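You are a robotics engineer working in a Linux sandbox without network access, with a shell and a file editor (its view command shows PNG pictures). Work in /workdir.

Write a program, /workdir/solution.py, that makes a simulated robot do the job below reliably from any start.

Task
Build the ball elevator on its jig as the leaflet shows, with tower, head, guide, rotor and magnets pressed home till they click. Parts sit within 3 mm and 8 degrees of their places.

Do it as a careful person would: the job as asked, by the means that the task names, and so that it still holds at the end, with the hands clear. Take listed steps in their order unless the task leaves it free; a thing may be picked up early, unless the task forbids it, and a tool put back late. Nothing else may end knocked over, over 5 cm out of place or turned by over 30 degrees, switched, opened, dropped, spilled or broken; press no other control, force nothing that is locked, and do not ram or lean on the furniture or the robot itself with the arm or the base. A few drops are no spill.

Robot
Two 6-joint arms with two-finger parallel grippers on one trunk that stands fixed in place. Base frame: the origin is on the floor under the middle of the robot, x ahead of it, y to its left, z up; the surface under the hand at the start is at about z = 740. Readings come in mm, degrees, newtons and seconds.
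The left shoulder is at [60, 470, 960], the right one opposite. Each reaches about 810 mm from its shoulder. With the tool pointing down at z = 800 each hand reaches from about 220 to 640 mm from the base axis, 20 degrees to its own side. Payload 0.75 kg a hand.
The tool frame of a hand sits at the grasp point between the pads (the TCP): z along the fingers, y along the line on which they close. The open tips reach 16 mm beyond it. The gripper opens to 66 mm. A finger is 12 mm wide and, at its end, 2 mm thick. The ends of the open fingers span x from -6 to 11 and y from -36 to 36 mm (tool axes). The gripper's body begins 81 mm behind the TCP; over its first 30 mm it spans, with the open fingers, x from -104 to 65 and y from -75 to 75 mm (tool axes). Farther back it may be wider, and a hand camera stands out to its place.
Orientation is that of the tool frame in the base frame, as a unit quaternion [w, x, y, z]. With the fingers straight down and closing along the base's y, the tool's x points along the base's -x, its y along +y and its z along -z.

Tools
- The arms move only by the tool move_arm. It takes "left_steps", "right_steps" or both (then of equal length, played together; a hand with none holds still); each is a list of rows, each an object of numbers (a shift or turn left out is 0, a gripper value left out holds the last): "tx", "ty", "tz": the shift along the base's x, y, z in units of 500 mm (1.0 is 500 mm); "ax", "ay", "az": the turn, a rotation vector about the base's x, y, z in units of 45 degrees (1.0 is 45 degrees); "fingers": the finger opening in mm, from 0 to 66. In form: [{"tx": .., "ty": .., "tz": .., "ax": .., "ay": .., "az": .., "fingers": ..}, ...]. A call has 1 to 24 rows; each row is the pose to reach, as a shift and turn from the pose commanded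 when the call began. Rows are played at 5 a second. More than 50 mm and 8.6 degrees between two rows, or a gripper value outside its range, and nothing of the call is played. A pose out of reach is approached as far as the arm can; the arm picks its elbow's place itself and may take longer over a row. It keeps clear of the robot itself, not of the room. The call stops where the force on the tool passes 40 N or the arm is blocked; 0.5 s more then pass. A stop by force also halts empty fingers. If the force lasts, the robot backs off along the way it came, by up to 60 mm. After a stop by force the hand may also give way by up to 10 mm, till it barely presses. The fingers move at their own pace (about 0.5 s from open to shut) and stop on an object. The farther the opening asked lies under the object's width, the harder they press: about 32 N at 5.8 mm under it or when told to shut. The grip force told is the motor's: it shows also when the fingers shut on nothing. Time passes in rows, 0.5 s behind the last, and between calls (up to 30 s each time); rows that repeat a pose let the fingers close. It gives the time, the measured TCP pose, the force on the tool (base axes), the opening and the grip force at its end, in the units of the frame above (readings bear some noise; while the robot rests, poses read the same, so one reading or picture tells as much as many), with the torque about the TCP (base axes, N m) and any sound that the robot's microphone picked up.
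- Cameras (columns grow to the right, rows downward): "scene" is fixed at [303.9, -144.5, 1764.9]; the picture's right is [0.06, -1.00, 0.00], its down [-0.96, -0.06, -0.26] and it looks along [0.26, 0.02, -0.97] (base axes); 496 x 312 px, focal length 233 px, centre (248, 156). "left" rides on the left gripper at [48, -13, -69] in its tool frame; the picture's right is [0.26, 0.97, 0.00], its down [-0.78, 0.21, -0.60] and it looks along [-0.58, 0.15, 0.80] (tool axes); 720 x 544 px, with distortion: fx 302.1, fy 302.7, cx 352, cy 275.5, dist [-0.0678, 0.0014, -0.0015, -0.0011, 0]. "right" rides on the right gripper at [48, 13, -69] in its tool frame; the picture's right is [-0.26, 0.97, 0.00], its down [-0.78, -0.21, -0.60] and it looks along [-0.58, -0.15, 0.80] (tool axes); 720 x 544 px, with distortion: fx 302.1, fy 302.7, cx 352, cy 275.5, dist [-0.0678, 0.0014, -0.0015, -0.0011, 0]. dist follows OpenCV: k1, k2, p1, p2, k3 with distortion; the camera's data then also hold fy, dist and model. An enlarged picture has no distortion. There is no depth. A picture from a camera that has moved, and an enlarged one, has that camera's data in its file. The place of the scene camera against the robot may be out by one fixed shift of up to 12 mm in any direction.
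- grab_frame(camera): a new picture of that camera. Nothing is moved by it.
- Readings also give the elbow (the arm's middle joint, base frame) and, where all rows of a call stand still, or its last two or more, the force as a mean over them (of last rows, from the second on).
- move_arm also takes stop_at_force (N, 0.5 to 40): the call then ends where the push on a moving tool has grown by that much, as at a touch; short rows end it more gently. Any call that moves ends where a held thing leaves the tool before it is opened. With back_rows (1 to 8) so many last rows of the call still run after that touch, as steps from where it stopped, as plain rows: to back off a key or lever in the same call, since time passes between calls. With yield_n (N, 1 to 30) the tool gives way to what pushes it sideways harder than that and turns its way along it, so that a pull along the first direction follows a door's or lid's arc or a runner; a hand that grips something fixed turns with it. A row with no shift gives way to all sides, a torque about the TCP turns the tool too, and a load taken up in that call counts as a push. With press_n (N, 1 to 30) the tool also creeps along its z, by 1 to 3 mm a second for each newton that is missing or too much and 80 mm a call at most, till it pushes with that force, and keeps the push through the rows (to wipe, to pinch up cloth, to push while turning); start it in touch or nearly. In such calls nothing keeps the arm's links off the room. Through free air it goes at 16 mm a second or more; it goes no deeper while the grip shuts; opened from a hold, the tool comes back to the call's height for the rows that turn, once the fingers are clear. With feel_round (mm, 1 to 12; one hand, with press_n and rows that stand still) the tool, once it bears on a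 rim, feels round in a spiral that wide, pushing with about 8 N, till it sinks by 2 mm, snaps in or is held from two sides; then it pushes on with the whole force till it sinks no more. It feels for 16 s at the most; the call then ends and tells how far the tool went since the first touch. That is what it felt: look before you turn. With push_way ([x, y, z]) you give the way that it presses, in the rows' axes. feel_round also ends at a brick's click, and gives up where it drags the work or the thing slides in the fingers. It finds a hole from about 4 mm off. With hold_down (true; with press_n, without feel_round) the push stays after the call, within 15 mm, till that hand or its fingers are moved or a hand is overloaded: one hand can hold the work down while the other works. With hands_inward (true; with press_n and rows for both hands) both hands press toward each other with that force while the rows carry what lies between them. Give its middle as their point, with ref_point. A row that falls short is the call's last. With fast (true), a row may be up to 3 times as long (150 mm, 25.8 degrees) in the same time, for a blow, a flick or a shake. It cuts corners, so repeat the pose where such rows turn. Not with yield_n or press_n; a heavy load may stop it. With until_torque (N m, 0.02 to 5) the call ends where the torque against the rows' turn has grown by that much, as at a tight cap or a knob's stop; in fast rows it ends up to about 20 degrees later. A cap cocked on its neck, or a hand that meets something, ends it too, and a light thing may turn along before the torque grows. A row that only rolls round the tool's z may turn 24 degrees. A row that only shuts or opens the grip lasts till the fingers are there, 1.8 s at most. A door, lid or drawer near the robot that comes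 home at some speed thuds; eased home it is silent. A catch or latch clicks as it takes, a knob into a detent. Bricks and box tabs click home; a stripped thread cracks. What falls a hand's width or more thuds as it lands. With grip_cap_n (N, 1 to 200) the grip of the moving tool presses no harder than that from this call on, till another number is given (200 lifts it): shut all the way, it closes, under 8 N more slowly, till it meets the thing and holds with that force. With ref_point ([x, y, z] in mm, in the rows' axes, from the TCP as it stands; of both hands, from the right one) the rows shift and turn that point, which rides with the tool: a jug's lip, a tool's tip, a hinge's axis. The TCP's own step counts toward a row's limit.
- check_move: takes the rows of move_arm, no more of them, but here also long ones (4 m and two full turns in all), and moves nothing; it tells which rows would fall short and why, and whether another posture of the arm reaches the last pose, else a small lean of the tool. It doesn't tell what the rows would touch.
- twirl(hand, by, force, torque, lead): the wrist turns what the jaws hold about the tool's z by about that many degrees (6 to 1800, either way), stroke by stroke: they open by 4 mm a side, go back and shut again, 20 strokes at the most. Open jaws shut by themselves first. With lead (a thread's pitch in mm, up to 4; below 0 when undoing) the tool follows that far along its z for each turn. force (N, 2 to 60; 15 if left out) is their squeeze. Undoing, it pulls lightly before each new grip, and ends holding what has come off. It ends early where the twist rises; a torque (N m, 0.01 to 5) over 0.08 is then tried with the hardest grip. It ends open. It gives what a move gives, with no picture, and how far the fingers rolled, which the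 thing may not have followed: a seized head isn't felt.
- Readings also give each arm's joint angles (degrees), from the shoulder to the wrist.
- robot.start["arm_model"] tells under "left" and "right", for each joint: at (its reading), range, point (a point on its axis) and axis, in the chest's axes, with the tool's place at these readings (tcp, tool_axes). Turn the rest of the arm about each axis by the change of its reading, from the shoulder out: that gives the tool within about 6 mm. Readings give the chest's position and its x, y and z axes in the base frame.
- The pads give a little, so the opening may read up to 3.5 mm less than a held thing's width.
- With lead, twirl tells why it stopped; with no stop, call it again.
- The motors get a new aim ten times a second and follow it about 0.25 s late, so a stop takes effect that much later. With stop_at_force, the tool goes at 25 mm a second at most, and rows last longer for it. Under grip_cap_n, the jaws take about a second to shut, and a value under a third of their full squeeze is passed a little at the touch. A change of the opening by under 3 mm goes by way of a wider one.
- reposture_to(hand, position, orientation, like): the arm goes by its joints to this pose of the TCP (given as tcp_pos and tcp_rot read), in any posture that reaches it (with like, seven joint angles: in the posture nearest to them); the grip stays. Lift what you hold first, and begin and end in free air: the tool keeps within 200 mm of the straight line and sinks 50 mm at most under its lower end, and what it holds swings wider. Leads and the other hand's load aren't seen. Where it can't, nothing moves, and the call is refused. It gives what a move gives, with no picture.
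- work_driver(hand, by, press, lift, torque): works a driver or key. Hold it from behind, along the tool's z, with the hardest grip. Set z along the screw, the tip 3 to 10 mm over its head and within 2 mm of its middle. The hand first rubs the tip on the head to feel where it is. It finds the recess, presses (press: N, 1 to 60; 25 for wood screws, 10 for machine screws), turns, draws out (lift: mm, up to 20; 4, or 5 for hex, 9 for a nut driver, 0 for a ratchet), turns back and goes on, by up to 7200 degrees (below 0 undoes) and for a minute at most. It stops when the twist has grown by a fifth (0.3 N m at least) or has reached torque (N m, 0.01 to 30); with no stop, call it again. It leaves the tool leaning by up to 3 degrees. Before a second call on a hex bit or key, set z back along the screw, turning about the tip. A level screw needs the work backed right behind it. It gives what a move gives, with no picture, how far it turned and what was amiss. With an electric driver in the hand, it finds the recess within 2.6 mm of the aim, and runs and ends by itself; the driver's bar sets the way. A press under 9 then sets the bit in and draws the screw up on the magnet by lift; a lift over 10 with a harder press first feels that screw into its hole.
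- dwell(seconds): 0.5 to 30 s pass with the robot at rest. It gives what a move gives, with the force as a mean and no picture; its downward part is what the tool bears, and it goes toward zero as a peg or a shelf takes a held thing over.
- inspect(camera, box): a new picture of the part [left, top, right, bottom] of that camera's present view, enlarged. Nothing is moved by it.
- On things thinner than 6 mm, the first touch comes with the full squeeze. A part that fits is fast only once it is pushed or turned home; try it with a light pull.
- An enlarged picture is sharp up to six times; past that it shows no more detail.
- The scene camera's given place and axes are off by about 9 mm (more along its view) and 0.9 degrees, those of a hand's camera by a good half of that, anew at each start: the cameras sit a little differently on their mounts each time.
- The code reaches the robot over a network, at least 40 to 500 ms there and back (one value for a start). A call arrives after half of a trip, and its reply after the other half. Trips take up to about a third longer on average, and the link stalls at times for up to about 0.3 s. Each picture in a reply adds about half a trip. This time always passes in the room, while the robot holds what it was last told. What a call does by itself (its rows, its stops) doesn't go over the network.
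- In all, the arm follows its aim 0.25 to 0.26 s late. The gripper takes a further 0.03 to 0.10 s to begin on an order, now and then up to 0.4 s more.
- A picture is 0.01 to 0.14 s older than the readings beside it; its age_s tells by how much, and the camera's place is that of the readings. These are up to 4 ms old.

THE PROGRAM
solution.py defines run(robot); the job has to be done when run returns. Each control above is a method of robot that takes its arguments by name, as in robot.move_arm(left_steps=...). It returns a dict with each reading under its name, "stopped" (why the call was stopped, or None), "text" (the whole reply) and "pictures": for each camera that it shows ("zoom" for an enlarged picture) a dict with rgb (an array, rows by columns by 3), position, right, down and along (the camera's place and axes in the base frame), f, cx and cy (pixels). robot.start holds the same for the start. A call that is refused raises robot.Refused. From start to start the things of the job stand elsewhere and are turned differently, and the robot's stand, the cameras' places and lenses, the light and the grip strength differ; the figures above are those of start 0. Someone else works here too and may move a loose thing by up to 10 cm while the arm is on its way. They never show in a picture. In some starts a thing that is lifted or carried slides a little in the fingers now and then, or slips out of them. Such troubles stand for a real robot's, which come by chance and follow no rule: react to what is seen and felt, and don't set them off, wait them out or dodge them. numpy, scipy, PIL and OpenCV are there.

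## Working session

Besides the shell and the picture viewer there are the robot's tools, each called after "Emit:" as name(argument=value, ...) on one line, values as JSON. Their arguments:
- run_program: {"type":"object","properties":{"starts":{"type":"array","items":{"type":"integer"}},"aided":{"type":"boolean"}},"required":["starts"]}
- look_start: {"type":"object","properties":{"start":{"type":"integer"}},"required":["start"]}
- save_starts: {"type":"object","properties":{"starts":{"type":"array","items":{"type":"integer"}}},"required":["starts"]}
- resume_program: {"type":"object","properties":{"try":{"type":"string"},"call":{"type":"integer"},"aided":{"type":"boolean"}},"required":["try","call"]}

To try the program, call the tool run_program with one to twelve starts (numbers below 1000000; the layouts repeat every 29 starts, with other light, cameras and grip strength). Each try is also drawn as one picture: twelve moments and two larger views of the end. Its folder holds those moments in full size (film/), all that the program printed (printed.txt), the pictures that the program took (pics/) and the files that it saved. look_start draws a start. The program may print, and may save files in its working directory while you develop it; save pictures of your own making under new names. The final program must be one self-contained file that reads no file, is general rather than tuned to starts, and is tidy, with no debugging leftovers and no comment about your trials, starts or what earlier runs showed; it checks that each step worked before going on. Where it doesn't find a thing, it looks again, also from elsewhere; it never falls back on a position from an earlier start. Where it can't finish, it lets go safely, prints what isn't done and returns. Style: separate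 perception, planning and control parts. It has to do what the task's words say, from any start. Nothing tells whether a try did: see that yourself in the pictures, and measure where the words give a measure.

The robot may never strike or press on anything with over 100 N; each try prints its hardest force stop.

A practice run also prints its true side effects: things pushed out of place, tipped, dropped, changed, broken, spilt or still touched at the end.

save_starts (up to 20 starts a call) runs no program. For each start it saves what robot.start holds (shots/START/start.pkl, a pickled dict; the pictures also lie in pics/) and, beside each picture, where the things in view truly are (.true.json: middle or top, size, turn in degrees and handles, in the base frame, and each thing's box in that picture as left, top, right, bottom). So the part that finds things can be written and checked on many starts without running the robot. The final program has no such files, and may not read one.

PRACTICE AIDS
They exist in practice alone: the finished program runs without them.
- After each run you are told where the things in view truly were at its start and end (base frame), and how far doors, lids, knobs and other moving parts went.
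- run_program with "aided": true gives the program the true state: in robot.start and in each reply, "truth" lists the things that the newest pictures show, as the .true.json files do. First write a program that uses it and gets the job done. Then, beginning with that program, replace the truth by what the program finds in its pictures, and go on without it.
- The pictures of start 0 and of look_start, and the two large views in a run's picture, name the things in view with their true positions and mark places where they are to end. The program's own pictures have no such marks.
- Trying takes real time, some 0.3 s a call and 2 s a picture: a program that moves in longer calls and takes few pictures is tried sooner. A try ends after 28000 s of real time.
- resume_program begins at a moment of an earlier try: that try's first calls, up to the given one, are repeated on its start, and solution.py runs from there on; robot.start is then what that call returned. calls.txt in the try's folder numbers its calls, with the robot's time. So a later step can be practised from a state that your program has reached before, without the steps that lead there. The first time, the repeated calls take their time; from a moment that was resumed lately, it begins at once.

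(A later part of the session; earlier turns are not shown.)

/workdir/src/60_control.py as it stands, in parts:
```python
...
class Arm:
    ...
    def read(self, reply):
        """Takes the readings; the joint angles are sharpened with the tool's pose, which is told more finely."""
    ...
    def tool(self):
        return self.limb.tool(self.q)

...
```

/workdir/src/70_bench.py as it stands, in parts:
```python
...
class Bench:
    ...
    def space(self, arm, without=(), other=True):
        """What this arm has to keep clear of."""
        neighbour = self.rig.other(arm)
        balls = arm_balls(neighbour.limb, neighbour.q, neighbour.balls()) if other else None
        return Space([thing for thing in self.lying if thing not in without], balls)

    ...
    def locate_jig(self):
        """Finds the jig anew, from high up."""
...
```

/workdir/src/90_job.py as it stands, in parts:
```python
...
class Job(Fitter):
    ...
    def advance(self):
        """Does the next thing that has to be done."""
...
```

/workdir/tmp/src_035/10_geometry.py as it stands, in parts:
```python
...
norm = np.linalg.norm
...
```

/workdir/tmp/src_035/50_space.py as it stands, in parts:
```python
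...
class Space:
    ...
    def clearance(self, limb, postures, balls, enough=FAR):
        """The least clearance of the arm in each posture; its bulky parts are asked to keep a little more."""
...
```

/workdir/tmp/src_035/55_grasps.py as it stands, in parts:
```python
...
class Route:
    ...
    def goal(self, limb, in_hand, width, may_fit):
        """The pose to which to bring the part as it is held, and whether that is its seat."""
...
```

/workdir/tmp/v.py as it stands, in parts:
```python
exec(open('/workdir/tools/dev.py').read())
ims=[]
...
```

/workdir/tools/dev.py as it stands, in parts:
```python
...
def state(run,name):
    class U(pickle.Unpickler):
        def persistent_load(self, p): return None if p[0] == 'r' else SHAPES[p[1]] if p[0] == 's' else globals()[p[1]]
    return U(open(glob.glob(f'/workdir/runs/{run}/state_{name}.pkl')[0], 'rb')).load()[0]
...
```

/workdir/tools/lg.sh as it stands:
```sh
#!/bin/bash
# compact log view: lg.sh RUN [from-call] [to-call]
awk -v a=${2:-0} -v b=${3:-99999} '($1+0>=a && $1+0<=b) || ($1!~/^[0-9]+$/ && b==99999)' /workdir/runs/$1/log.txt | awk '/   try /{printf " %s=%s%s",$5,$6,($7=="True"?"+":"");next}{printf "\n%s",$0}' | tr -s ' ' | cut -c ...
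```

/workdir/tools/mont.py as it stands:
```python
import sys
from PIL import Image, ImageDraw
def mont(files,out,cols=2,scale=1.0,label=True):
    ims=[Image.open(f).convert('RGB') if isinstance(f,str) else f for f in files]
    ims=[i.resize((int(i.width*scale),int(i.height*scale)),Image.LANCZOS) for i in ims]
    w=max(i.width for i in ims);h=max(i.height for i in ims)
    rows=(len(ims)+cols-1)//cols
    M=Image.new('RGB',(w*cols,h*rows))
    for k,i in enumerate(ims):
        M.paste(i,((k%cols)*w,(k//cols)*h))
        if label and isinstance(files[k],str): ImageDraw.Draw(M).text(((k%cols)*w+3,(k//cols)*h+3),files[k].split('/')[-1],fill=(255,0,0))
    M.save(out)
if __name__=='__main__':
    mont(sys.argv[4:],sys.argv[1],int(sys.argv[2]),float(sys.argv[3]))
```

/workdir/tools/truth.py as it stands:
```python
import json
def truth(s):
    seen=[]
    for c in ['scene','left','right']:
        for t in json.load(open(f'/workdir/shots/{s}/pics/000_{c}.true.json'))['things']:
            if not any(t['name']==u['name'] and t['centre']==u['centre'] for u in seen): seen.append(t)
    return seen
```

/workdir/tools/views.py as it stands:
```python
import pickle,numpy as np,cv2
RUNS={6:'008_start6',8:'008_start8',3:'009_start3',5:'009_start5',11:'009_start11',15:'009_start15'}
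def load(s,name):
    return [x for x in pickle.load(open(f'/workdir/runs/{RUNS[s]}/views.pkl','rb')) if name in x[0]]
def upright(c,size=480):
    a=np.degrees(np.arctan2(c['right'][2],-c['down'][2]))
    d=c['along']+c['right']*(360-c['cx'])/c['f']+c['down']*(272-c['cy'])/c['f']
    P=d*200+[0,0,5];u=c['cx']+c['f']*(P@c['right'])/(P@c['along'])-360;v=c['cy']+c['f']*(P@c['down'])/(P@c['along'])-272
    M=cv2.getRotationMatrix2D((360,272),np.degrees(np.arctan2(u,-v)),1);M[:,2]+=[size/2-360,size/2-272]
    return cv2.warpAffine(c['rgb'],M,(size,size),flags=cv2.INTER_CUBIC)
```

```bash
cd /workdir && for r in 0 2 5 7 12; do echo "== $r"; grep -n -B3 "no free way" runs/042_start$r/log.txt | cut -c1-130 | head -22; ls runs/042_start$r/state_* | sed 's/.*state_//;s/.pkl//' | sort -n | tr '\n' ' '; echo; done
```

```text
== 0
320- 485   771   76    line up 0.87 [-1.2  0.4 -0. ] [-0.   0.   0.1  0.  -0.  -0. ] co2=92 co0=98 co1=100
321- 486   773   76 SETBACK the cover didn't go in
322- 486   773   76 SAVED 486
323: 488   778   77 SETBACK no free way for the left arm
324- 488   778   77 SAVED 488
325: 489   780   78 SETBACK no free way for the left arm
326- 489   780   78 SAVED 489
327: 490   782   80 SETBACK no free way for the left arm
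328- 490   782   80 SAVED 490
329: 491   785   81 SETBACK no free way for the left arm
330- 491   785   81 SAVED 491
331: 492   787   83 SETBACK no free way for the left arm
332- 492   787   83 SAVED 492
333: 493   790   84 SETBACK no free way for the left arm
334- 493   790   84 SAVED 493
335: 494   792   85 SETBACK no free way for the left arm
336- 494   792   85 SAVED 494
337: 495   795   87 SETBACK no free way for the left arm
338- 495   795   87 SAVED 495
339: 496   797   88 SETBACK no free way for the left arm
--
355-    self.go(arm, postures[index])
0 164 206 233 243 299 350 486 488 489 490 491 492 493 494 495 
== 2
497- 765  1344  103    gripped rotor 14.60 15.70 [-0.94  0.35 -0.81 -0.01 -0.28  0.01]
498- 767  1347  103    try q 61/92
499- 767  1347  103    hold rotor 14.60 [ 0.2  0.6 -0.1 -0.2  0.2  0.1]
500: 769  1356  106 SETBACK no free way for the right arm
--
572- 905  1624  134 pinpoint magnet 0.88 [0.2, 0.15] [649.62 -11.21 745.03] rise -0.88
573- 905  1624  134 SETBACK the magnet isn't where it was
574- 905  1624  134 SAVED 905
575: 905  1624  135 SETBACK no free way for the right arm
576- 905  1624  135 SAVED 905
577: 905  1624  136 SETBACK no free way for the right arm
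578- 905  1624  136 SAVED 905
579: 905  1624  138 SETBACK no free way for the right arm
580- 905  1624  138 SAVED 905
581: 905  1624  139 SETBACK no free way for the right arm
582- 905  1624  139 SAVED 905
583: 905  1624  140 SETBACK no free way for the right arm
584- 905  1624  140 SAVED 905
585: 905  1624  141 SETBACK no free way for the right arm
586- 905  1624  141 SAVED 905
587: 905  1624  142 SETBACK no free way for the right arm
588- 905  1624  142 SAVED 905
0 164 204 248 304 351 379 434 446 447 484 530 619 647 678 724 754 769 788 845 859 878 905 
== 5
600- 874  1298   92    try q 88/92
601- 877  1298   93    line up 0.88 [-1.1  0.8  0.3] [-0.2 -0.3  0.  -0.   0.5 -0.2] ro2=97 ro0=95 ro1=97
602- 877  1298   93 STEADY tower 1.54 [-0.77  0.   -0.64] [ 0.  0. 36.]
603: 880  1309   95 SETBACK no free way for the right arm
0 168 215 242 289 444 466 572 640 732 763 794 851 880 900 955 1024 1093 1097 1101 1105 
== 7
448- 661  1088   96    gripped rotor 14.40 15.70 [-0.17 -0.99  1.1   0.26 -0.08  0.26]
449- 663  1090   96    try q 48/90
450- 663  1090   96    hold rotor 14.40 [-0.2  0.  -0.6 -0.  -0.   0.2]
451: 664  1095   99 SETBACK no free way for the left arm
--
457- 675  1117  101 jig at [ 441.54 -107.72] -81.58
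458- 679  1126  101 audit 3 gui 78 z-0.3 0.6/1 mot 50 z0.6 0.9/2 cov 93 z-0.0 0.5/2 foo 87 z0.0 0.5/1 hea 74 z1.2 1.3/6 tow 79 z0.
459- 679  1126  101 SAVED 679
460: 680  1132  104 SETBACK no free way for the left arm
--
484- 722  1212  111    gripped rotor 14.40 15.70 [-0.35  0.78 -0.21 -0.18 -0.1  -0.18]
485- 724  1215  111    try q 76/89
486- 724  1215  111    hold rotor 14.40 [-0.5 -0.1  0.3 -0.1 -0.1  0. ]
487: 725  1220  114 SETBACK no free way for the left arm
--
493- 736  1244  115 jig at [ 441.44 -107.25] -81.60
494- 740  1253  116 audit 3 gui 76 z-0.2 0.6/0 mot 50 z0.6 0.9/2 cov 93 z0.0 0.5/3 foo 88 z0.0 0.4/1 hea 75 z1.4 1.4/6 tow 75 z-0.
495- 740  1253  116 SAVED 740
496: 741  1259  118 SETBACK no free way for the left arm
0 172 214 285 332 362 424 474 525 558 649 664 679 680 695 712 725 740 741 756 772 838 956 999 1038 
== 12
690-1075  1741  161 SETBACK the elevator isn't where it was
691-1075  1741  161 SAVED 1075
692-1077  1748  162    try >> THUD
693:1077  1748  163 SETBACK no free way for the right arm
694-1077  1748  163 SAVED 1077
695:1078  1750  164 SETBACK no free way for the right arm
0 168 196 240 314 370 402 461 531 588 618 682 704 733 761 787 853 895 964 1006 1075 1077 1078 
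```

```bash
cd /workdir && tail -25 runs/042_start0/log.txt | cut -c1-150; tail -22 runs/042_start2/log.txt | cut -c1-150; cat src/15_kinematics.py; grep -n "class Limb" -A62 src/35_map.py
```

```text
 494   792   85 SAVED 494
 495   795   87 SETBACK no free way for the left arm
 495   795   87 SAVED 495
 496   797   88 SETBACK no free way for the left arm
 496   797   88 
    ~~~~~~~~~~~~^^
  File "solution.py", line 2796, in advance
    self.recover()
    ~~~~~~~~~~~~^^
  File "solution.py", line 2940, in recover
    self.locate_jig()
    ~~~~~~~~~~~~~~~^^
  File "solution.py", line 2272, in locate_jig
    self.spot_jig(self.nearest_arm(self.jig.centre), self.jig.centre)
    ~~~~~~~~~~~~~^^^^^^^^^^^^^^^^^^^^^^^^^^^^^^^^^^^^^^^^^^^^^^^^^^^^
  File "solution.py", line 2264, in spot_jig
    if self.sight_jig(self.view(arm, around + step, 220, self.towards(arm, around + step, 72, aside), 400), True):
                      ~~~~~~~~~^^^^^^^^^^^^^^^^^^^^^^^^^^^^^^^^^^^^^^^^^^^^^^^^^^^^^^^^^^^^^^^^^^^^^^^^^^^
  File "solution.py", line 2207, in view
    self.go(arm, postures[index])
    ~~~~~~~^^^^^^^^^^^^^^^^^^^^^^
  File "solution.py", line 2187, in go
    raise Setback("no free way for the %s arm" % arm.hand)
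<run_path>.Setback: no free way for the left arm

 905  1624  142 SAVED 905
 905  1624  144 SETBACK no free way for the right arm
 905  1624  144     ~~~~~~~~~~~~^^
  File "solution.py", line 2796, in advance
    self.recover()
    ~~~~~~~~~~~~^^
  File "solution.py", line 2940, in recover
    self.locate_jig()
    ~~~~~~~~~~~~~~~^^
  File "solution.py", line 2272, in locate_jig
    self.spot_jig(self.nearest_arm(self.jig.centre), self.jig.centre)
    ~~~~~~~~~~~~~^^^^^^^^^^^^^^^^^^^^^^^^^^^^^^^^^^^^^^^^^^^^^^^^^^^^
  File "solution.py", line 2264, in spot_jig
    if self.sight_jig(self.view(arm, around + step, 220, self.towards(arm, around + step, 72, aside), 400), True):
                      ~~~~~~~~~^^^^^^^^^^^^^^^^^^^^^^^^^^^^^^^^^^^^^^^^^^^^^^^^^^^^^^^^^^^^^^^^^^^^^^^^^^^
  File "solution.py", line 2207, in view
    self.go(arm, postures[index])
    ~~~~~~~^^^^^^^^^^^^^^^^^^^^^^
  File "solution.py", line 2187, in go
    raise Setback("no free way for the %s arm" % arm.hand)
<run_path>.Setback: no free way for the right arm


# ======================================================================================================
# The arms' kinematics (six joints; all functions work on stacks of postures)
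# ======================================================================================================

HANDS = ("left", "right")
SIDE = {"left": 1.0, "right": -1.0}
UPPER_ARM, UPPER_BEND, FOREARM, WRIST_TO_TCP = 305.85, 11.227, 300.0, 199.75
JOINT_LOW = np.array([-40, -60, 36, -168, 12, -168.0])
JOINT_HIGH = np.array([95, 69.5, 150, 168, 116, 168.0])


def other_hand(hand):
    return HANDS[1 - HANDS.index(hand)]


def spin(axis, angles):
    """Rotation matrices about one of the three axes."""
    c, s = np.cos(angles * RAD), np.sin(angles * RAD)
    i, j = (axis + 1) % 3, (axis + 2) % 3
    R = np.zeros(np.shape(angles) + (3, 3))
    R[..., axis, axis], R[..., i, i], R[..., j, j], R[..., i, j], R[..., j, i] = 1, c, c, -s, s
    return R


class Chain:
    """The links of one arm."""

    TOOL = np.array([[0, 0, 1.0], [0, 1, 0], [-1, 0, 0]])

    def __init__(self, hand, shoulder):
        self.shoulder, self.stand = np.asarray(shoulder, float), np.eye(3)
        self.signs = np.where([1, 0, 0, 1, 0, 1], -SIDE[hand], 1)

    def links(self, q):
        """The tool's pose, and each joint's place and axis."""
        q = np.moveaxis(np.asarray(q, float) * self.signs, -1, 0)
        waist = self.stand @ spin(2, q[0])
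        elbow = self.shoulder + UPPER_ARM * (waist @ spin(1, q[1] + UPPER_BEND))[..., 2]
        forearm = waist @ spin(1, q[1] + q[2] - 90) @ spin(0, q[3])
        wrist = elbow + FOREARM * forearm[..., 0]
        hand = forearm @ spin(1, q[4]) @ spin(0, q[5])
        shoulder = np.broadcast_to(self.shoulder, elbow.shape)
        places = np.stack([shoulder, shoulder, elbow, wrist, wrist, wrist], -2)
        axes = np.stack([waist[..., 2], waist[..., 1], waist[..., 1], forearm[..., 0], forearm[..., 1], hand[..., 0]], -2)
        return poses(wrist + WRIST_TO_TCP * hand[..., 0], hand @ self.TOOL), places, axes * self.signs[:, None]

    def tool(self, q):
        return self.links(q)[0]

    def rates(self, q):
        """The tool's step, in its own axes, for one degree of each joint."""
        T, places, axes = self.links(q)
        return np.hstack([np.cross(axes, T[:3, 3] - places) @ T[:3, :3] * RAD, axes @ T[:3, :3]]).T

    def posture(self, T):
        """The joint angles that give the tool this pose; out of reach, the elbow comes out straight."""
        wrist = (T[..., :3, 3] - WRIST_TO_TCP * T[..., :3, 2] - self.shoulder) @ self.stand
        span = norm(wrist, axis=-1)
        lean = np.arctan2(np.hypot(wrist[..., 0], wrist[..., 1]), wrist[..., 2]) / RAD
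        rise, drop = (np.arccos(np.clip((a * a + span * span - b * b) / (2 * a * span), -1, 1)) / RAD
                      for a, b in ((UPPER_ARM, FOREARM), (FOREARM, UPPER_ARM)))
        waist, shoulder = np.arctan2(wrist[..., 1], wrist[..., 0]) / RAD, lean - rise - UPPER_BEND
        M = np.swapaxes(self.stand @ spin(2, waist) @ spin(1, lean + drop - 90), -1, -2) @ T[..., :3, :3] @ self.TOOL.T
        roll, twist = np.arctan2(M[..., 1, 0], -M[..., 2, 0]), np.arctan2(M[..., 0, 1], M[..., 0, 2])
        bend = np.arccos(np.clip(M[..., 0, 0], -1, 1))
        return np.stack([waist, shoulder, lean + drop - shoulder, roll / RAD, bend / RAD, twist / RAD], -1) * self.signs

    def loads(self, q):
        """About the torque (N m) that the arm's own weight puts on each joint."""
        T, places, axes = self.links(q)
        shoulder, elbow, wrist = places[..., 1, :], places[..., 2, :], places[..., 3, :]
        masses = [(0.8, 0.3 * shoulder + 0.7 * elbow, 2), (0.75, 0.4 * elbow + 0.6 * wrist, 3),
                  (1.0, T[..., :3, :] @ [-18, 0, -115, 1], 6)]
        return sum(mass * 9.81e-3 * np.cross(at[..., None, :] - places, axes)[..., 2] * (np.arange(6) < joints)
                   for mass, at, joints in masses)

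6:class Limb(Chain):
7-    """An arm with what is known of its errors.
8-
9-    These are six joint offsets, six gives under its own weight, six for its camera's seat, and three for the height
10-    and tilt of its stand against the table.
11-    """
12-
13-    USUAL = np.r_[np.zeros(7), 0.01, 0.01, 0.18, 0.11, np.zeros(10)]
14-    SPREAD = np.r_[1.5, 1.5, 1.5, 3, 3, 3, 0.001, 0.015, 0.025, 0.05, 0.06, 0.001, 4, 4, 7, 0.4, 0.4, 0.4, 2, 0.35, 0.35]
15-    MOUNT, STAND = slice(12, 18), slice(18, 21)
16-
17-    def __init__(self, hand, shoulder, told_mount):
18-        super().__init__(hand, shoulder)
19-        self.hand, self.told_shoulder, self.told_mount = hand, self.shoulder, told_mount
20-        self.assume(self.USUAL)
21-
22-    def assume(self, errors):
23-        rise, *tilt = errors[self.STAND]
24-        stand = shift(z=rise) @ turn_about(MIDDLE, tilt + [0])
25-        self.errors, self.mount = errors, nudged(self.told_mount, errors[self.MOUNT])
26-        self.shoulder, self.stand = apply(stand, self.told_shoulder), stand[:3, :3]
27-
28-    def true(self, reading):
29-        return reading + self.errors[:6] + self.errors[6:12] * self.loads(reading)
30-
31-    def reading(self, q):
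32-        return q - self.errors[:6] - self.errors[6:12] * self.loads(q - self.errors[:6])
33-
34-    def camera(self, reading):
35-        return self.tool(self.true(reading)) @ self.mount
36-
37-    def camera_rates(self, reading):
38-        """The camera's step, in its own axes, for one unit of each error."""
39-        joints = carry_over(self.mount) @ self.rates(self.true(reading))
40-        stand = carry_over(pose(-MIDDLE) @ self.camera(reading))[:, 2:5]
41-        return np.hstack([joints, joints * self.loads(reading), np.eye(6), stand])
42-
43-    def room(self, q):
44-        """How far (degrees) each posture stays from the nearest joint limit."""
45-        reading = q - self.errors[:6]
46-        return np.minimum(reading - JOINT_LOW, JOINT_HIGH - reading).min(-1)
47-
48-
49-class Thing(Body):
50-    """A part of the kit, or something that stands near it."""
51-
52-    def __init__(self, kind, T, on=None):
53-        super().__init__(T, SHAPES[kind], on)
54-        self.kind, self.seat = kind, None
55-
56-
57-def level_tie(body, across, height, tilt, yaw):
58-    """A tie to the body's present pose whose spreads are given in level axes about its centre."""
59-    return Tie(body, (across, across, height, tilt, tilt, yaw), axes=pose(body.shape.centre, body.T[:3, :3].T))
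60-
61-
62-class Map:
63-    """Estimates the arms' errors and the things' poses together, from sightings by the hand cameras."""
64-
65-    CAMERA_NOISE = np.diag(np.repeat([0.3, 0.1], 3) ** 2)
66-
67-    def __init__(self, limbs):
68-        self.limbs, self.things, self.sightings = list(limbs), [], []
```

```bash
cd /workdir && export OMP_NUM_THREADS=1 && cat > tmp/nf.py <<'EOF'
exec(open('/workdir/tools/dev.py').read())
_fp=find_path
CASES=[]
def find_path(limb,start,goal,balls,space,margin=22.0):
    r=_fp(limb,start,goal,balls,space,margin)
    if r is None:
        CASES.append((limb,start,goal,balls,space,margin))
        print(' FAIL',limb.hand,start.round(),goal.round(),'margin',margin,'ends',space.clearance(limb,[start,goal],balls,margin),limb.tool(start)[:3,3].round(),limb.tool(goal)[:3,3].round())
        for by in (1,2,4,6,10,14,25): 
            q=start+np.multiply(by,(0,-1,.3,0,0,0));g=goal+np.multiply(by,(0,-1,.3,0,0,0));print('    ',by,space.clearance(limb,[q,g],balls,margin),norm(limb.tool(q)[:3,3]-limb.tool(start)[:3,3]).round())
    return r
class Stop(Exception): pass
def fol(*a,**k): raise Stop()
for run,c in (('042_start0',488),('042_start2',905)):
    j=state(run,c);j.rig.follow=fol
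    print(run,c,[a.q.round() for a in j.arms])
    try: j.locate_jig()
    except (Stop,Setback) as e: print(repr(e))
for run,c in (('042_start7',679),('042_start2',769),('042_start7',664)):
    j=state(run,c);j.rig.follow=fol;j.unsettled=False;j.setbacks=1
    print(run,c,[a.q.round() for a in j.arms])
    try: j.advance()
    except (Stop,Setback) as e: print(repr(e))
EOF
timeout 200 python3 tmp/nf.py
```

```text
042_start0 488 [array([ 59.,  38., 113., 164.,  47., -54.]), array([  8., -17., 101.,   0.,  89.,  -0.])]
 FAIL left [ 59.  38. 113. 164.  47. -54.] [  72.   21.   68.  -17.   67. -126.] margin 70.0 ends [48.88 70.  ] [321. -33. 844.] [ 281.  -30. 1045.]
     1 [51.19 70.  ] 8.0
     2 [50.6 70. ] 16.0
     4 [52.85 70.  ] 32.0
     6 [59.57 70.  ] 48.0
     10 [70. 70.] 80.0
     14 [70. 70.] 112.0
     25 [70. 70.] 196.0
Setback('no free way for the left arm')
042_start2 905 [array([  8., -18., 101.,  -0.,  89.,  -0.]), array([ 52.,  63.,  39., -41.,  55., -61.])]
 FAIL right [ 52.  63.  39. -41.  55. -61.] [ 56.   9.  80.  -9.  86. -41.] margin 70.0 ends [36.88 70.  ] [560.  -9. 834.] [ 321. -139. 1057.]
     1 [38.46 70.  ] 10.0
     2 [38.85 70.  ] 20.0
     4 [41.79 70.  ] 39.0
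     6 [48.3 70. ] 59.0
     10 [68.7 70. ] 98.0
     14 [70. 70.] 136.0
     25 [70. 70.] 241.0
Setback('no free way for the right arm')
042_start7 679 [array([34., 44., 70., 55., 58., 71.]), array([  8.,  30.,  99.,  65.,  73., -26.])]
 FAIL left [34. 44. 70. 55. 58. 71.] [ 46.  48.  92. 138.  41.  -7.] margin 22.0 ends [22.  8.] [463.  29. 884.] [433. -38. 828.]
     1 [22.   15.81] 8.0
     2 [22. 22.] 17.0
     4 [22.   10.66] 34.0
     6 [22.    8.62] 50.0
     10 [22.    5.87] 83.0
     14 [22.    9.08] 116.0
     25 [22. 22.] 204.0
Stop()
042_start2 769 [array([  8., -17., 100.,  -0.,  90.,  -1.]), array([60., 48., 69.,  1., 33., -0.])]
 FAIL right [60. 48. 69.  1. 33. -0.] [ 26.  25. 120.  86.  46.  47.] margin 22.0 ends [22.   15.65] [368.  76. 810.] [ 379. -159.  840.]
     1 [22.   21.91] 9.0
     2 [22. 22.] 18.0
     4 [22.   19.31] 36.0
     6 [22.   15.84] 54.0
     10 [22.   19.28] 90.0
     14 [22.   20.63] 126.0
     25 [22. 22.] 221.0
Setback('no free way for the right arm')
042_start7 664 [array([ 49.,  40.,  80., -20.,  67., 118.]), array([  8., -18., 103.,  -0.,  88.,  -0.])]
 FAIL left [ 49.  40.  80. -20.  67. 118.] [ 46.  48.  93. 138.  40.  -6.] margin 22.0 ends [22.    8.35] [422. 154. 813.] [432. -38. 828.]
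     1 [22.   16.63] 7.0
     2 [22. 22.] 14.0
     4 [22.   10.66] 28.0
     6 [22.   8.5] 42.0
     10 [22.    6.09] 70.0
     14 [22.    8.41] 97.0
     25 [22. 22.] 171.0
Setback('no free way for the left arm')
```

```bash
cd /workdir && cat exp/g1.py | head -60; W=260 tools/lg.sh 042_start12 700 1010 | grep -vE "SAVED|hold |glance|gripped" | cut -c1-260 | head -70
```

```text
class Trial(BaseException): pass
def trial_enter(self, arm, mouth, nose, way, leeway):
    rig = self.rig; kind = arm.held.kind; F = 1.5 if kind == 'head' else 1.0
    def land(tag):
        l = difference(mouth @ nose, arm.tool @ nose)
        log("   try " + tag, str(l[[0, 1, 2, 4]].round(1).tolist()).replace(" ", "").replace("0.", ".")[1:-1] + "|%.0f" % (arm.force @ -way))
        return l[2]
    offs = [(0, 0), (.7, 0), (-.7, 0), (0, .7), (0, -.7)]
    plan = [(m, o) for o in offs for m in ('force', 'scrub', 'circle')] + [('feel', o) for o in offs[1:4]]
    for m, o in plan:
        target = mouth @ nose @ shift(*o) @ inverse(nose)
        log("TRIAL", m, o)
        try:
            rig.settle(arm, pose(-2.5 * way) @ target, way, np.r_[0.7, 0.7, 2, 1.5, 1.5, 1.5], nose, 4)
            rig.nudge(arm, ((target - arm.tool) @ nose)[:3, 3] + way)
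            z = land('e'); point = (arm.tool @ nose)[:3, 3]; R = (mouth @ nose)[:3, :3]
            if m == 'force':
                for f in (2, 4, 6):
                    if z > -1.8: rig.ease({arm: arm.bearing_aim(pose(2 * way) @ target, way, f * F * way, point)}); z = land('f')
            if m in ('scrub', 'circle'):
                for r, f in ((0.5, 3), (1.0, 4)):
                    ds = heading(np.array([0, 180, 90, 270]) if m == 'scrub' else np.arange(0, 360, 45)) @ R.T
                    rows = [arm.bearing_aim(pose(2 * way + r * d) @ target, unit(d + 0.5 * way), f * F * way, point) for d in ds]
                    rows = list(np.repeat(rows, 2 if m == 'scrub' else 1, 0)) + [arm.bearing_aim(pose(2 * way) @ target, way, f * F * way, point)]
                    if z > -1.8: rig.play({arm: rows}, **FINELY); z = land('s')
            if m == 'feel':
                r = rig.listen(rig.robot.move_arm(**{arm.hand + '_steps': [{'tx': 0}] * 2}, press_n=3 * F, feel_round=2, push_way=way.tolist()))
                arm.read(r); arm.aim = arm.reading - 0.8 * SAG * arm.limb.loads(arm.reading); arm.doubt[:, 0, 0] += 1
                z = land('r'); log(' | '.join(l for l in r['text'].split('\n') if not l.startswith(('left_', 'right_', 'chest'))))
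            log("RESULT", m, o, z < -1.8, rig.catches)
            if m == 'feel' and kind == 'head' and z < -4: break
            if m != 'feel': rig.relax(arm)
            rig.slide(arm, pose(way * (z - 7)) @ arm.tool, free=False)
            if m == 'feel': rig.slide(arm, pose(-way * 15) @ mouth); rig.slide(arm, pose(-way * 6) @ mouth)
        except Setback as e: log("SETBACK", e)
    raise Trial
def run(robot):
    robot = Spy(robot)
    job = restore('042_start0/state_350.pkl' if robot.start['t'] < 700 else '042_start16/state_425.pkl', robot)
    LIMIT[:] = [_STATE['t'] + 420, 700]
    Fitter.enter = trial_enter
    try: job.build()
    except Trial: pass
    except BaseException: log(_tb.format_exc()[-900:])
    finally: dump()

 704 1178 113 audit 1 mot 52 z0.3 0.6/1 gui 88 z-0.1 0.3/1 cov 93 z-0.0 0.5/1 foo 89 z-0.2 0.2/1 tow 72 z0.1 0.1/1 hea 72 z0.2 0.4/0
 704 1178 113 PRESS head [1.39 1.14]
 708 1187 114 line up 0.92 [0.6 2. 0.6] t=-.9,.1,1.8 t=.5,-.7,.7
 713 1194 114 line up 0.89 [0.7 1.8 0.6] t=.4,-.6,.7
 733 1226 116 audit 1 mot 50 z0.3 0.5/2 gui 78 z-0.1 0.5/1 cov 86 z-0.6 0.7/1 foo 85 z0.4 0.8/1 tow 78 z-0.1 0.2/0 hea 82 z-0.1 0.3/0
 733 1226 116 PRESS guide [2.05 1.34]
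 738 1236 116 line up 0.86 [2.9 0.3 0.2] t=-.7,-.0,2.0 t=1.0,-.9,-.4
 743 1243 117 line up 0.85 [3.8 1.4 0.1] t=-.4,.5,.0
 761 1270 118 audit 1 mot 53 z0.5 1.0/2 gui 79 z-0.1 0.4/1 cov 86 z-0.5 0.8/2 foo 83 z0.4 0.8/1 tow 76 z-0.2 0.3/0 hea 82 z-0.1 0.2/0
 761 1270 118 PRESS tower [1.66 1.39]
 766 1281 118 line up 0.86 [0.2 0.5 0.5] t=-.5,-.4,.5
 770 1286 119 line up 0.87 [-0.2 0.6 0.5] t=.0,.9,.3
 787 1310 120 audit 1 mot 54 z0.5 0.8/2 gui 79 z-0.1 0.3/1 cov 90 z0.2 0.8/2 foo 82 z-0.1 0.4/1 tow 83 z-0.1 0.2/1 hea 80 z0.3 0.3/0
 787 1310 120 route rotor 2.94 0.58 2.35 best [0.5 inf] [2.27 3.05]
 787 1310 120 PICK rotor left [-0.17 0.3 -0.94] [0.87 0.5 0. ] 15.70
 803 1334 123 line up 0.83 [ 0. -0.4 0.4] q=71/72
 809 1342 124 line up 0.81 [-0.3 -0.1 0.5] [ 0.1 -0. 0.7 -0. -0.8 -0. ] ro2=96 ro0=98 ro1=99
 809 1342 124 STEADY tower 1.40 [-0.87 0. -0.5 ] [ 0. 0. 36.]
 813 1349 125 line up 0.83 [-0.4 0.5 0.2] t=-.6,.1,1.2
 817 1354 125 line up 0.87 [-0.4 0.8 0.5] t=-.1,.5,-.1
 825 1362 126 line up 0.79 [-0.1 -0. 0.2] t=-1.9,.9,-.4 t=-1.0,-.3,-.4 t=-.4,.4,-.0 e=-.1,-.6,-.1 e=.0,-.8,-1.9 q=88/88
 833 1371 127 line up 0.77 [-0.4 -0.2 0.2] 0N=4.1/0.7/-0.0 0N=2.9/0.2/-0.0 0N=2.4/0.3/0.1 0N=1.9/0.4/0.0 0N=1.7/0.1/0.2 >>=SNAP 2N=-0.1/0.6/-0.0 2N=-0.2/0.6/0.1 4N=-0.1/0.6/0.3 q=89/91
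 845 1382 128 line up 0.80 [-0.7 -0.5 0.3] 
 845 1382 128 FED rotor [-0.1 -0.7 -0.8 -0.8 -2.5 0.4] 2
 853 1400 129 audit 2 mot -1 z0.0 0.4/2 rot 94 z-0.4 0.4/1 gui 80 z-0.1 0.2/1 cov 91 z-0.2 0.5/1 foo 78 z0.0 0.2/1 tow 80 z0.2 0.3/1 hea 79 z0.1 0.3/0
 853 1400 129 PRESS rotor [2.59 5.81]
 853 1400 129 STEADY tower 1.39 [-0.87 0. -0.5 ] [ 0. 0. 36.]
 857 1408 130 line up 0.87 [-0.4 0.5 0.3] t=-.9,1.0,1.1
 861 1413 131 line up 0.89 [-1. 0.6 0.3] t=-.5,-.9,.1 t=.2,.5,.1
 871 1428 131 line up 0.82 [-0.2 -0.1 0.1] to0=31 t=-.4,.7,1.3
 875 1433 132 line up 0.85 [ 0.3 -0.2 0.1] to0=21 t=-2.1,-.6,.1 t=-.0,-1.0,.3
 895 1467 133 audit 2 mot -1 z0.1 0.5/2 rot 98 z0.1 0.2/1 gui 83 z-0.1 0.3/1 cov 90 z-0.0 0.6/1 foo 81 z-0.1 0.3/1 tow 86 z0.1 0.2/0 hea 79 z0.2 0.3/0
 895 1467 135 route magnet 4.02 0.72 3.30 best [0.71 inf] [3.29 7.54]
 895 1467 135 PICK magnet left [-0.34 0. -0.94] [0. 1. 0.] 10
 915 1506 137 line up 0.79 [ 0.3 -0.2 0.3] q=89/89
 921 1510 138 line up 0.81 [-0.4 -0.6 -0.2] [-0.1 0.1 -0.1 0.1 0.1 0. ] ma2=76 ma0=54 ma1=93
 921 1510 138 STEADY tower 1.38 [-0.87 0. -0.5 ] [ 0. 0. 36.]
 925 1519 138 line up 0.88 [-0. 0.5 0.3] t=-2.1,.6,1.4 t=.4,.3,.2
 930 1525 139 line up 0.89 [-0.6 0.5 0.5] t=.2,-.4,.1
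 938 1534 141 line up 0.79 [-0.4 -0.5 0.4] t=-1.2,.3,.1 t=.5,.1,.1 e=-1.1,-.7,-.2 e=-.2,-.5,-2.1 q=93/0
 945 1542 142 line up 0.76 [-0.2 -0.7 0.2] 0N=1.9/0.6/0.0 0N=0.9/0.2/0.1 0N=0.1/0.6/0.1 0N=0.1/0.8/0.2 >>=SNAP 2N=-1.0/0.7/0.2 2N=-1.3/0.8/0.2 4N=-2.1/1.5/0.1 q=36/77
 956 1552 143 line up 0.75 [-0. -0.3 -0.1] 
 956 1552 143 FED magnet [-3.8 -1.8 -0.1 1.6 10. 2.1] 3
 964 1571 145 audit 3 mot -1 z-0.2 0.3/3 rot 97 z-0.1 0.2/1 gui 76 z-0.1 0.3/1 cov 91 z-0.2 0.6/1 mag 72 z0.1 0.1/3 foo 82 z-0.0 0.4/1 tow 83 z0.2 0.3/1 hea 77 z0.5 0.5/1
 964 1571 147 PRESS magnet [3.72 7.84]
 964 1571 147 STEADY tower 1.38 [-0.87 0. -0.5 ] [ 0. 0. 36.]
 968 1580 148 line up 0.87 [-0.2 0.6 0.4] t=-1.0,.5,.9
 972 1585 148 line up 0.88 [-0.6 0.7 0.5] t=-.3,-.1,.2
 981 1600 149 line up 0.80 [-0.3 -0.2 0.4] t=-.3,.5,1.1
 985 1605 150 line up 0.79 [-0.8 -0.3 0.3] t=-1.1,.0,.5 t=1.2,.1,-.1
1006 1639 151 audit 3 mot -1 z-1.0 1.1/7 rot 95 z-0.2 0.3/1 gui 75 z-0.2 0.3/1 cov 91 z-0.2 0.6/1 mag 83 z-0.0 0.1/1 foo 82 z-0.0 0.4/1 tow 88 z0.2 0.3/1 hea 79 z1.5 1.5/6
1006 1639 154 route magnet 3.64 0.53 3.11 best [0.53 inf] [3.11 9.59]
1006 1639 155 PICK magnet left [-0.17 0. -0.98] [0. 1. 0.] 10
```

```bash
cd /workdir && for r in 12 3 5 7; do echo == $r; grep -E "try [0-9]+N -?[0-9.]+/([2-9]|[1-9][0-9])\.[0-9]" runs/042_start$r/log.txt | head -8; done; W=300 tools/lg.sh 042_start12 1030 1075 | cut -c1-300
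```

```text
== 12
 997  1621  150    try 6N -3.3/2.4/0.2
1067  1732  160    try 0N 6.2/22.7/-0.1
== 3
 346   668   67    try 2N 5.2/2.2
 384   734   72    try 0N 7.9/2.3
 387   737   72    try 0N 1.1/2.0
 966  1652  105    try 0N 7.5/7.7/0.1
== 5
1075  1606  125    try 0N 2.9/2.8/0.1
1076  1607  125    try 0N 2.2/3.5/0.2
1077  1608  125    try 0N 1.4/3.5/0.2
1078  1609  125    try 0N 0.5/3.3/0.3
1079  1610  125    try 0N 0.2/3.0/0.5
1080  1611  125    try 2N -0.6/2.3/0.9
== 7
 819  1387  130    try 0N 5.2/2.7/0.8
 820  1388  130    try 0N 4.8/3.2/0.7
 821  1389  130    try 2N 3.7/3.2/0.4
 886  1483  139    try 0N 3.0/2.6/0.2
 893  1491  139    try 5N -1.1/2.3/0.4
 894  1492  139    try 5N -3.4/3.4/-0.2
 904  1499  141    try 0N -3.9/2.2/0.2

1031 1685 156 line up 0.81 [0.3 1.5 1.1] [ 0. 0.1 -1.1 -0.1 0.3 0. ] ma2=84 ma0=69 ma1=91
1031 1685 156 STEADY tower 1.35 [-0.87 0. -0.5 ] [ 0. 0. 36.]
1037 1700 157 line up 0.88 [-0.2 0.4 0.5] t=-.2,.0,.6
1041 1705 158 line up 0.88 [-0.3 0.5 0.2] t=-.7,.2,.6
1045 1712 158 gripped tower 41.20 42 [ 0.52 -0.29 -0.57 0.04 0.17 -0.15] q=89/86
1049 1713 158 line up 0.85 [0.7 1.4 1.2] t=-.6,-.6,-.3 t=.4,-.3,-.2 e=.4,-.4,-.2 e=-.1,.2,-1.7 q=90/86
1056 1720 159 line up 0.85 [0.8 1.2 1.2] 0N=1.8/1.2/-0.0 0N=0.2/0.2/-0.1 0N=-0.5/0.5/0.1 0N=-1.5/1.2/0.0 0N=-1.8/1.2/0.0 2N=-3.4/0.7/-0.1 q=36/69
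1064 1729 160 hold magnet 8.40 [ 0.7 -0.3 -1.5 -0.1 0.9 0. ]
1066 1729 160 line up 0.87 [0.4 0.3 0.8] 
1066 1729 160 FED magnet [-0.3 -0.3 2. 1.3 -6.6 -1.5] 3 >>=POP 0N=6.2/22.7/-0.1 q=62/90
1069 1733 160 hold magnet 8.40 [-0.9 0.5 1.4 -2.3 -4. -0.5]
1071 1733 161 line up 0.30 [0.2 1.6 1.9] mo0=29 ro0=10 ma0=17 he0=23
1075 1741 161 SETBACK the elevator isn't where it was
1075 1741 161 SAVED 1075
```

```bash
cd /workdir && export OMP_NUM_THREADS=1 && cat > tmp/mv.py <<'EOF'
import sys,pickle,numpy as np
np.set_printoptions(precision=1,suppress=True,linewidth=220)
M=pickle.load(open(f'/workdir/runs/{sys.argv[1]}/moves.pkl','rb'));h=sys.argv[4]
for c,tag,k,r in M:
    if int(sys.argv[2])<=c<=int(sys.argv[3]):
        s=k.get(h+'_steps');l=np.array([s[-1].get(a,0) for a in('tx','ty','tz','ax','ay','az')])*[500,500,500,45,45,45] if s else None
        print(c,'%.1f'%r['t'],len(s or []),l,'q',np.delete(r[h+'_joint angles'],2),'p',np.array(r[h+'_tcp_pos']),'F',np.array(r[h+'_contact_force']),np.array(r[h+'_torque']).round(2).tolist(),r.get('heard'),len([x for x in k if 'steps' in x]))
EOF
python3 tmp/mv.py 042_start12 1049 1068 left; python3 tmp/mv.py 042_start3 950 967 left;python3 tmp/mv.py 042_start3 950 967 right | tail -5; python3 tmp/mv.py 042_start5 1065 1080 left
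```

```text
1050 1715.8 6 [ -1.2  -5.  -11.6   0.6   0.5  -0.2] q [  35.2   58.9   74.9  121.1   60.2 -142.7] p [496.  -18.7 852.6] F [-5.7  3.7  3. ] [-0.06, 0.01, 0.0] None 1
1051 1717.7 6 [ 0.5  0.4  0.5 -0.   0.1  0. ] q [  35.1   58.9   74.8  121.    60.4 -142.5] p [496.4 -18.5 853.5] F [-4.7  4.6  2.5] [-0.12, -0.02, -0.06] None 1
1052 1719.0 3 [ 0.4 -3.2  0.1  0.  -0.  -0. ] q [  35.3   59.1   74.3  121.    60.  -142.2] p [496.4 -20.9 853.9] F [-6.   4.3  3.6] [-0.13, -0.04, -0.09] None 1
1053 1720.2 3 [ 0.1 -1.5  0.2 -0.   0.   0. ] q [  35.4   59.3   73.8  121.    59.9 -142. ] p [497.1 -22.5 853.6] F [-6.3  3.5  3.5] [-0.13, -0.02, -0.09] None 1
1057 1722.4 2 [ 0.9 -1.8  1.  -0.5 -0.3 -1.1] q [  35.4   60.1   72.1  119.8   60.2 -140.6] p [497.1 -25.8 853.9] F [-5.7  4.8  2.6] [0.11, 0.05, 0.08] None 2
1058 1723.5 2 [ 0.4 -2.1  0.6 -0.   0.  -0. ] q [  35.5   60.4   71.4  119.8   60.3 -140.5] p [498.2 -27.1 855. ] F [-6.3  4.7  3.8] [-0.11, 0.0, -0.06] None 2
1059 1724.5 2 [ 0.1 -1.6  0.3 -0.   0.  -0. ] q [  35.5   60.6   71.   119.8   60.2 -140.4] p [498.7 -28.1 854.9] F [-5.9  5.6  2.5] [-0.16, -0.01, -0.07] None 2
1060 1725.6 2 [ 0.  -1.   0.2 -0.   0.  -0. ] q [  35.6   60.7   70.7  119.8   59.9 -140.2] p [499.3 -28.9 855. ] F [-6.2  5.   3.7] [-0.12, 0.0, -0.04] None 2
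1061 1726.7 2 [-0.3 -0.9  0.2 -0.   0.  -0. ] q [  35.6   60.7   70.6  119.8   59.9 -140.2] p [499.3 -29.2 854.9] F [-5.9  6.   3.5] [-0.1, -0.03, -0.11] None 2
1062 1727.7 2 [-3.5 -3.5  1.6 -0.1 -0.1 -0.4] q [  35.8   60.7   70.5  119.9   59.8 -140. ] p [498.9 -30.5 855.4] F [-2.8  4.5  2.8] [0.0, -0.01, 0.0] None 2
1063 1728.8 2 [ 5.8  4.2 11.5 -0.6 -0.6  0.5] q [  35.8   60.7   70.5  119.9   59.8 -139.9] p [499.1 -30.5 855.6] F [ 0.   0.9 -0.4] [0.03, -0.01, 0.06] None 2
1067 1731.8 2 [-0.4 -4.3 -8.6  6.9  2.8 -1.8] q [  35.3   60.6   69.1  111.6   55.1 -131.1] p [501.1 -28.3 837.1] F [ 2.4  3.  -1.5] [-0.13, 0.01, -0.03] pop 2
1068 1732.8 2 [ 3.1  6.1 -9.5  0.1  1.1  0.9] q [  35.2   60.6   68.7  111.    55.  -130.6] p [501.9 -28.6 838.1] F [ 2.7 -1.8 -0.7] [0.13, 0.0, 0.08] None 2
950 1631.9 0 None q [  32.1   48.1   88.1   96.    56.8 -128.8] p [445.6  32.3 833.1] F [-0.1 -0.6  0. ] [0.02, -0.03, 0.01] None 1
951 1633.9 0 None q [  32.1   48.1   88.1   96.    56.8 -128.8] p [445.6  32.3 833.2] F [-0.9 -0.9 -0.7] [0.02, 0.0, -0.04] None 1
952 1635.1 0 None q [  32.1   48.    88.1   96.    56.8 -128.8] p [445.6  32.3 833.2] F [-0.1 -0.9 -1.2] [0.01, 0.0, 0.0] None 1
953 1636.5 0 None q [  32.1   48.    88.1   96.    56.8 -128.8] p [445.6  32.3 833.2] F [-0.4  0.1  0. ] [0.0, 0.0, 0.01] None 1
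954 1637.7 0 None q [  32.1   48.    88.1   96.    56.8 -128.8] p [445.6  32.3 833.3] F [ 0.2  0.2 -0.6] [0.01, -0.02, 0.0] None 1
958 1641.8 6 [ -2.2  -5.1 -11.7  -2.7   1.    0.1] q [  32.3   50.1   87.8   99.9   59.  -132.1] p [443.6  28.2 827.4] F [-4.8  3.5  2.6] [0.08, -0.05, 0.0] None 1
959 1643.8 6 [ 0.3  0.2  1.4  0.   0.  -0. ] q [  32.3   49.8   87.6   99.5   58.9 -131. ] p [444.1  27.6 830.7] F [-5.4  4.2  2.5] [-0.14, 0.05, -0.06] None 1
960 1645.8 6 [-0.1  0.4 -0.7  0.  -0.2 -0. ] q [  32.2   49.9   87.7   99.5   58.9 -131.5] p [444.2  28.4 828.9] F [-5.5  4.   2.7] [-0.08, 0.0, 0.03] None 1
961 1647.2 3 [-0.7 -3.5  0.5 -0.   0.  -0. ] q [  32.6   49.9   87.5   99.5   58.7 -131.2] p [442.5  25.4 829.5] F [-5.8  4.6  2.6] [-0.1, 0.02, -0.08] None 1
962 1648.6 3 [-0.2 -1.5  0.1 -0.  -0.  -0. ] q [  32.7   50.1   87.1   99.5   58.6 -131.1] p [442.8  24.1 829.3] F [-3.6  2.9  2. ] [-0.09, 0.05, -0.1] None 1
966 1651.7 2 [-0.3 -2.2  1.7  2.   0.3  0. ] q [  33.    50.1   86.8   98.1   56.9 -128.6] p [443.6  23.7 823.5] F [-3.1  6.1  1.2] [-0.22, 0.06, -0.07] None 2
967 1653.0 2 [ 2.1  3.1  2.4 -0.4  0.   0.3] q [  32.9   50.1   86.7   97.7   56.9 -128.5] p [443.8  23.9 823.6] F [ 1.2  0.9 -1. ] [0.06, -0.04, 0.03] None 2
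960 1645.8 0 None q [ 33.   43.6  97.5 102.2  45.7  45.7] p [444.8 -53.5 812.9] F [ 1.6  0.9 -0.2] [0.03, 0.0, 0.02] None 1
961 1647.2 0 None q [ 33.   43.6  97.5 102.2  45.7  45.7] p [444.8 -53.5 812.9] F [1.7 1.  0.3] [0.03, 0.01, 0.02] None 1
962 1648.6 0 None q [ 33.   43.6  97.5 102.2  45.7  45.7] p [444.7 -53.5 813. ] F [ 1.8 -0.1 -0.5] [0.02, -0.01, 0.07] None 1
966 1651.7 2 [-2.5 -2.3 -7.5 -0.9  0.4  0.1] q [ 33.   43.6  97.5 102.2  45.6  45.7] p [445.1 -53.6 812.9] F [1.  1.9 0.3] [0.13, 0.04, 0.06] None 2
967 1653.0 2 [ 2.5  2.   7.6  0.8 -0.5 -0.1] q [ 33.   43.6  97.5 102.3  45.6  45.8] p [445.1 -53.6 812.9] F [2.  2.6 0. ] [0.11, 0.05, 0.13] None 2
1065 1598.9 0 None q [ 35.6  48.3 108.6 138.2  75.5 132.2] p [419.1  54.8 850. ] F [-0.1 -0.1 -1.1] [-0.04, 0.03, 0.02] None 1
1069 1601.7 6 [ 2.  -4.5 -7.5  0.2  0.3 -0.6] q [ 35.6  49.2 107.1 137.9  75.7 132.4] p [421.9  51.3 849.4] F [-3.7  3.2  2.8] [-0.1, -0.06, -0.05] None 1
1070 1603.0 3 [ 0.1 -3.   0.1 -0.   0.   0. ] q [ 35.9  49.3 106.7 138.1  75.5 132.4] p [421.6  48.9 848.8] F [-3.9  3.3  2.7] [-0.16, -0.07, -0.1] None 1
1071 1604.2 3 [ 0.3 -1.5  0.1  0.  -0.   0. ] q [ 36.   49.4 106.5 138.2  75.3 132.5] p [421.8  47.7 849.1] F [-4.3  3.3  3.3] [-0.15, -0.11, -0.09] None 1
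1075 1606.2 2 [ 0.1 -2.2  0.6  0.5  0.2  0.5] q [ 36.6  49.4 106.4 139.1  74.5 132.5] p [421.2  44.2 847.3] F [-3.2  2.   2.5] [-0.16, -0.1, -0.11] None 2
1076 1607.3 2 [ 0.8 -1.5  1.4 -0.   0.  -0. ] q [ 36.8  49.4 106.4 139.2  74.2 132.7] p [421.   43.3 846.8] F [-2.7  3.1  2.5] [-0.2, -0.07, -0.1] None 2
1077 1608.3 2 [ 0.9 -0.6  1.4 -0.   0.  -0. ] q [ 36.8  49.4 106.2 139.2  74.  133. ] p [421.2  42.6 846.9] F [-4.6  3.8  2.7] [-0.24, -0.09, -0.06] None 2
1078 1609.3 2 [ 0.8 -0.5  0.1 -0.   0.  -0. ] q [ 36.9  49.4 106.  139.1  73.8 133.2] p [421.3  41.5 847.3] F [-5.3  3.7  2.3] [-0.23, -0.08, -0.04] snap 2
1079 1610.4 2 [ 0.9 -0.9  0.1 -0.   0.  -0. ] q [ 36.9  49.4 105.8 139.   73.7 133.2] p [421.8  40.8 847.5] F [-7.4  5.6  3.1] [-0.17, -0.05, -0.04] None 2
1080 1611.4 2 [-1.4 -2.5  1.1 -0.1 -0.1 -0.3] q [ 37.   49.4 105.5 138.8  73.6 133.2] p [422.   39.2 848.6] F [-8.   8.7  3.8] [-0.16, -0.07, -0.05] None 2
```

```bash
cd /workdir && cat src/00_head.py && grep -n "class Matcher" -A48 src/30_vision.py && grep -n "def chain" -A4 src/*.py && grep -n "^def " src/10_geometry.py && cp -r src tmp/src_042
```

```text
"""Builds the ball elevator on its jig with two soft arms and their hand cameras.

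Lengths are in mm and angles in degrees. A pose is a 4 x 4 matrix.
The file runs from geometry and shapes through perception and planning to control and the job itself.
"""
import itertools
from collections import Counter, namedtuple
from contextlib import suppress
from functools import cached_property, lru_cache

import cv2
import numpy as np
from scipy.spatial import ConvexHull, cKDTree
from scipy.spatial.transform import Rotation


class Setback(Exception):
    """A step didn't go as planned."""

265:class Matcher:
266-    """Slides outlines over a view to find where they fit best, roughly but from far off."""
267-
268-    BINS = 8
269-
270-    def __init__(self, view, colour, cell):
271-        """The cell is the size, in pixels, of the steps of the search."""
272-        self.view, self.cell, self.signed = view, max(1.0, cell), colour in ("green", "blue")
273-        image = -80 * view.tint(colour) if self.signed else view.rgb
274-        image = cv2.resize(image, None, fx=1 / self.cell, fy=1 / self.cell, interpolation=cv2.INTER_AREA)
275-        image = cv2.GaussianBlur(np.float32(image), (0, 0), 0.7)
276-        gx, gy = (np.atleast_3d(cv2.Sobel(image, -1, *order, scale=0.125)) for order in ((1, 0), (0, 1)))
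277-        channel = (gx * gx + gy * gy).argmax(-1)[..., None]
278-        size, angle = cv2.cartToPolar(*(np.take_along_axis(g, channel, -1)[..., 0] for g in (gx, gy)))
279-        size = np.maximum(size - 0.7, 0)
280-        size, self.maps = size / (size + 3), []
281-        for k in range(self.BINS * (1 + self.signed)):
282-            match = np.cos(angle - np.float32(k * np.pi / self.BINS))
283-            match = np.maximum(match, 0) if self.signed else match
284-            for _ in range(3):
285-                match *= match
286-            match *= size
287-            self.maps.append(0.4 * match + 0.6 * cv2.dilate(match, np.ones((3, 3), np.uint8)))
288-        self.maps, self.pad = np.array(self.maps), 0
289-
290-    def scores(self, points, ways):
291-        """How well edges at these points (any stack of them), running these ways, agree with the picture."""
292-        pixels = self.view.project(points)
293-        along = self.view.project(points + ways) - pixels
294-        bins = np.rint(np.arctan2(-along[..., 0], along[..., 1]) / np.pi * self.BINS).astype(int) % self.BINS
295-        seen = self.view.shows(pixels, self.cell)
296-        cells = ((pixels + 0.5) / self.cell * seen[..., None]).astype(int) + self.pad
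297-        return self.maps[bins, cells[..., 1], cells[..., 0]] * seen
298-
299-    def slide(self, body, reach, others=()):
300-        """The best score of the body's outline within reach (mm) across the line of sight, and its pose there."""
301-        trace = Trace(self.view, body, others, most=70)
302-        keep = trace.rim if self.signed else np.ones(len(trace), bool)
303-        if keep.sum() < 8:
304-            return 0.0, body.T
305-        span = int(reach * trace.scale / self.cell) + 1
306-        if span >= self.pad:
307-            more = span + 2 - self.pad
308-            self.maps, self.pad = np.pad(self.maps, ((0, 0), (more, more), (more, more))), span + 2
309-        cells = np.rint((trace.pixels[keep] + 0.5) / self.cell - 0.5).astype(int) + self.pad - span
310-        angles = np.arctan2(trace.normals[keep, 1], trace.normals[keep, 0])
311-        bins = np.rint(angles / np.pi * self.BINS).astype(int) % len(self.maps)
312-        total = np.zeros((2 * span + 1, 2 * span + 1), np.float32)
313-        for k, (u, v) in zip(bins, cells):
src/30_vision.py:25:    def chain(self):
src/30_vision.py-26-        return [self] + ([] if self.on is None else self.on.chain())
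src/30_vision.py-27-
src/30_vision.py-28-    def distance(self, points):
src/30_vision.py-29-        return self.shape.distance(apply(inverse(self.T), points))
11:def first(items):
15:def unit(v):
20:def pose(position=(0, 0, 0), axes=None):
28:def shift(x=0.0, y=0.0, z=0.0):
32:def turn(vector):
37:def turn_about(point, vector):
41:def turn_of(T):
45:def turn_between(a, b):
50:def angle_between(a, b):
54:def inverse(T):
58:def apply(T, points):
62:def apply_each(stack, point):
66:def nudged(T, step):
71:def difference(A, B):
77:def gap(A, B):
83:def axes_from(z, y):
90:def poses(positions, axes):
97:def heading(azimuth, elevation=0.0):
102:def carry_over(T):
111:def box(x0, x1, y0, y1, z0, z1):
115:def prism(outline, low, high, axis=2):
121:def circle(radius, centre=(0, 0), sides=24):
125:def rounded(x0, x1, y0, y1, radius):
131:def mirrored(half):
136:def planes_of(corners):
142:def clipped(corners, plane):
154:def carved(pieces, *holes):
```

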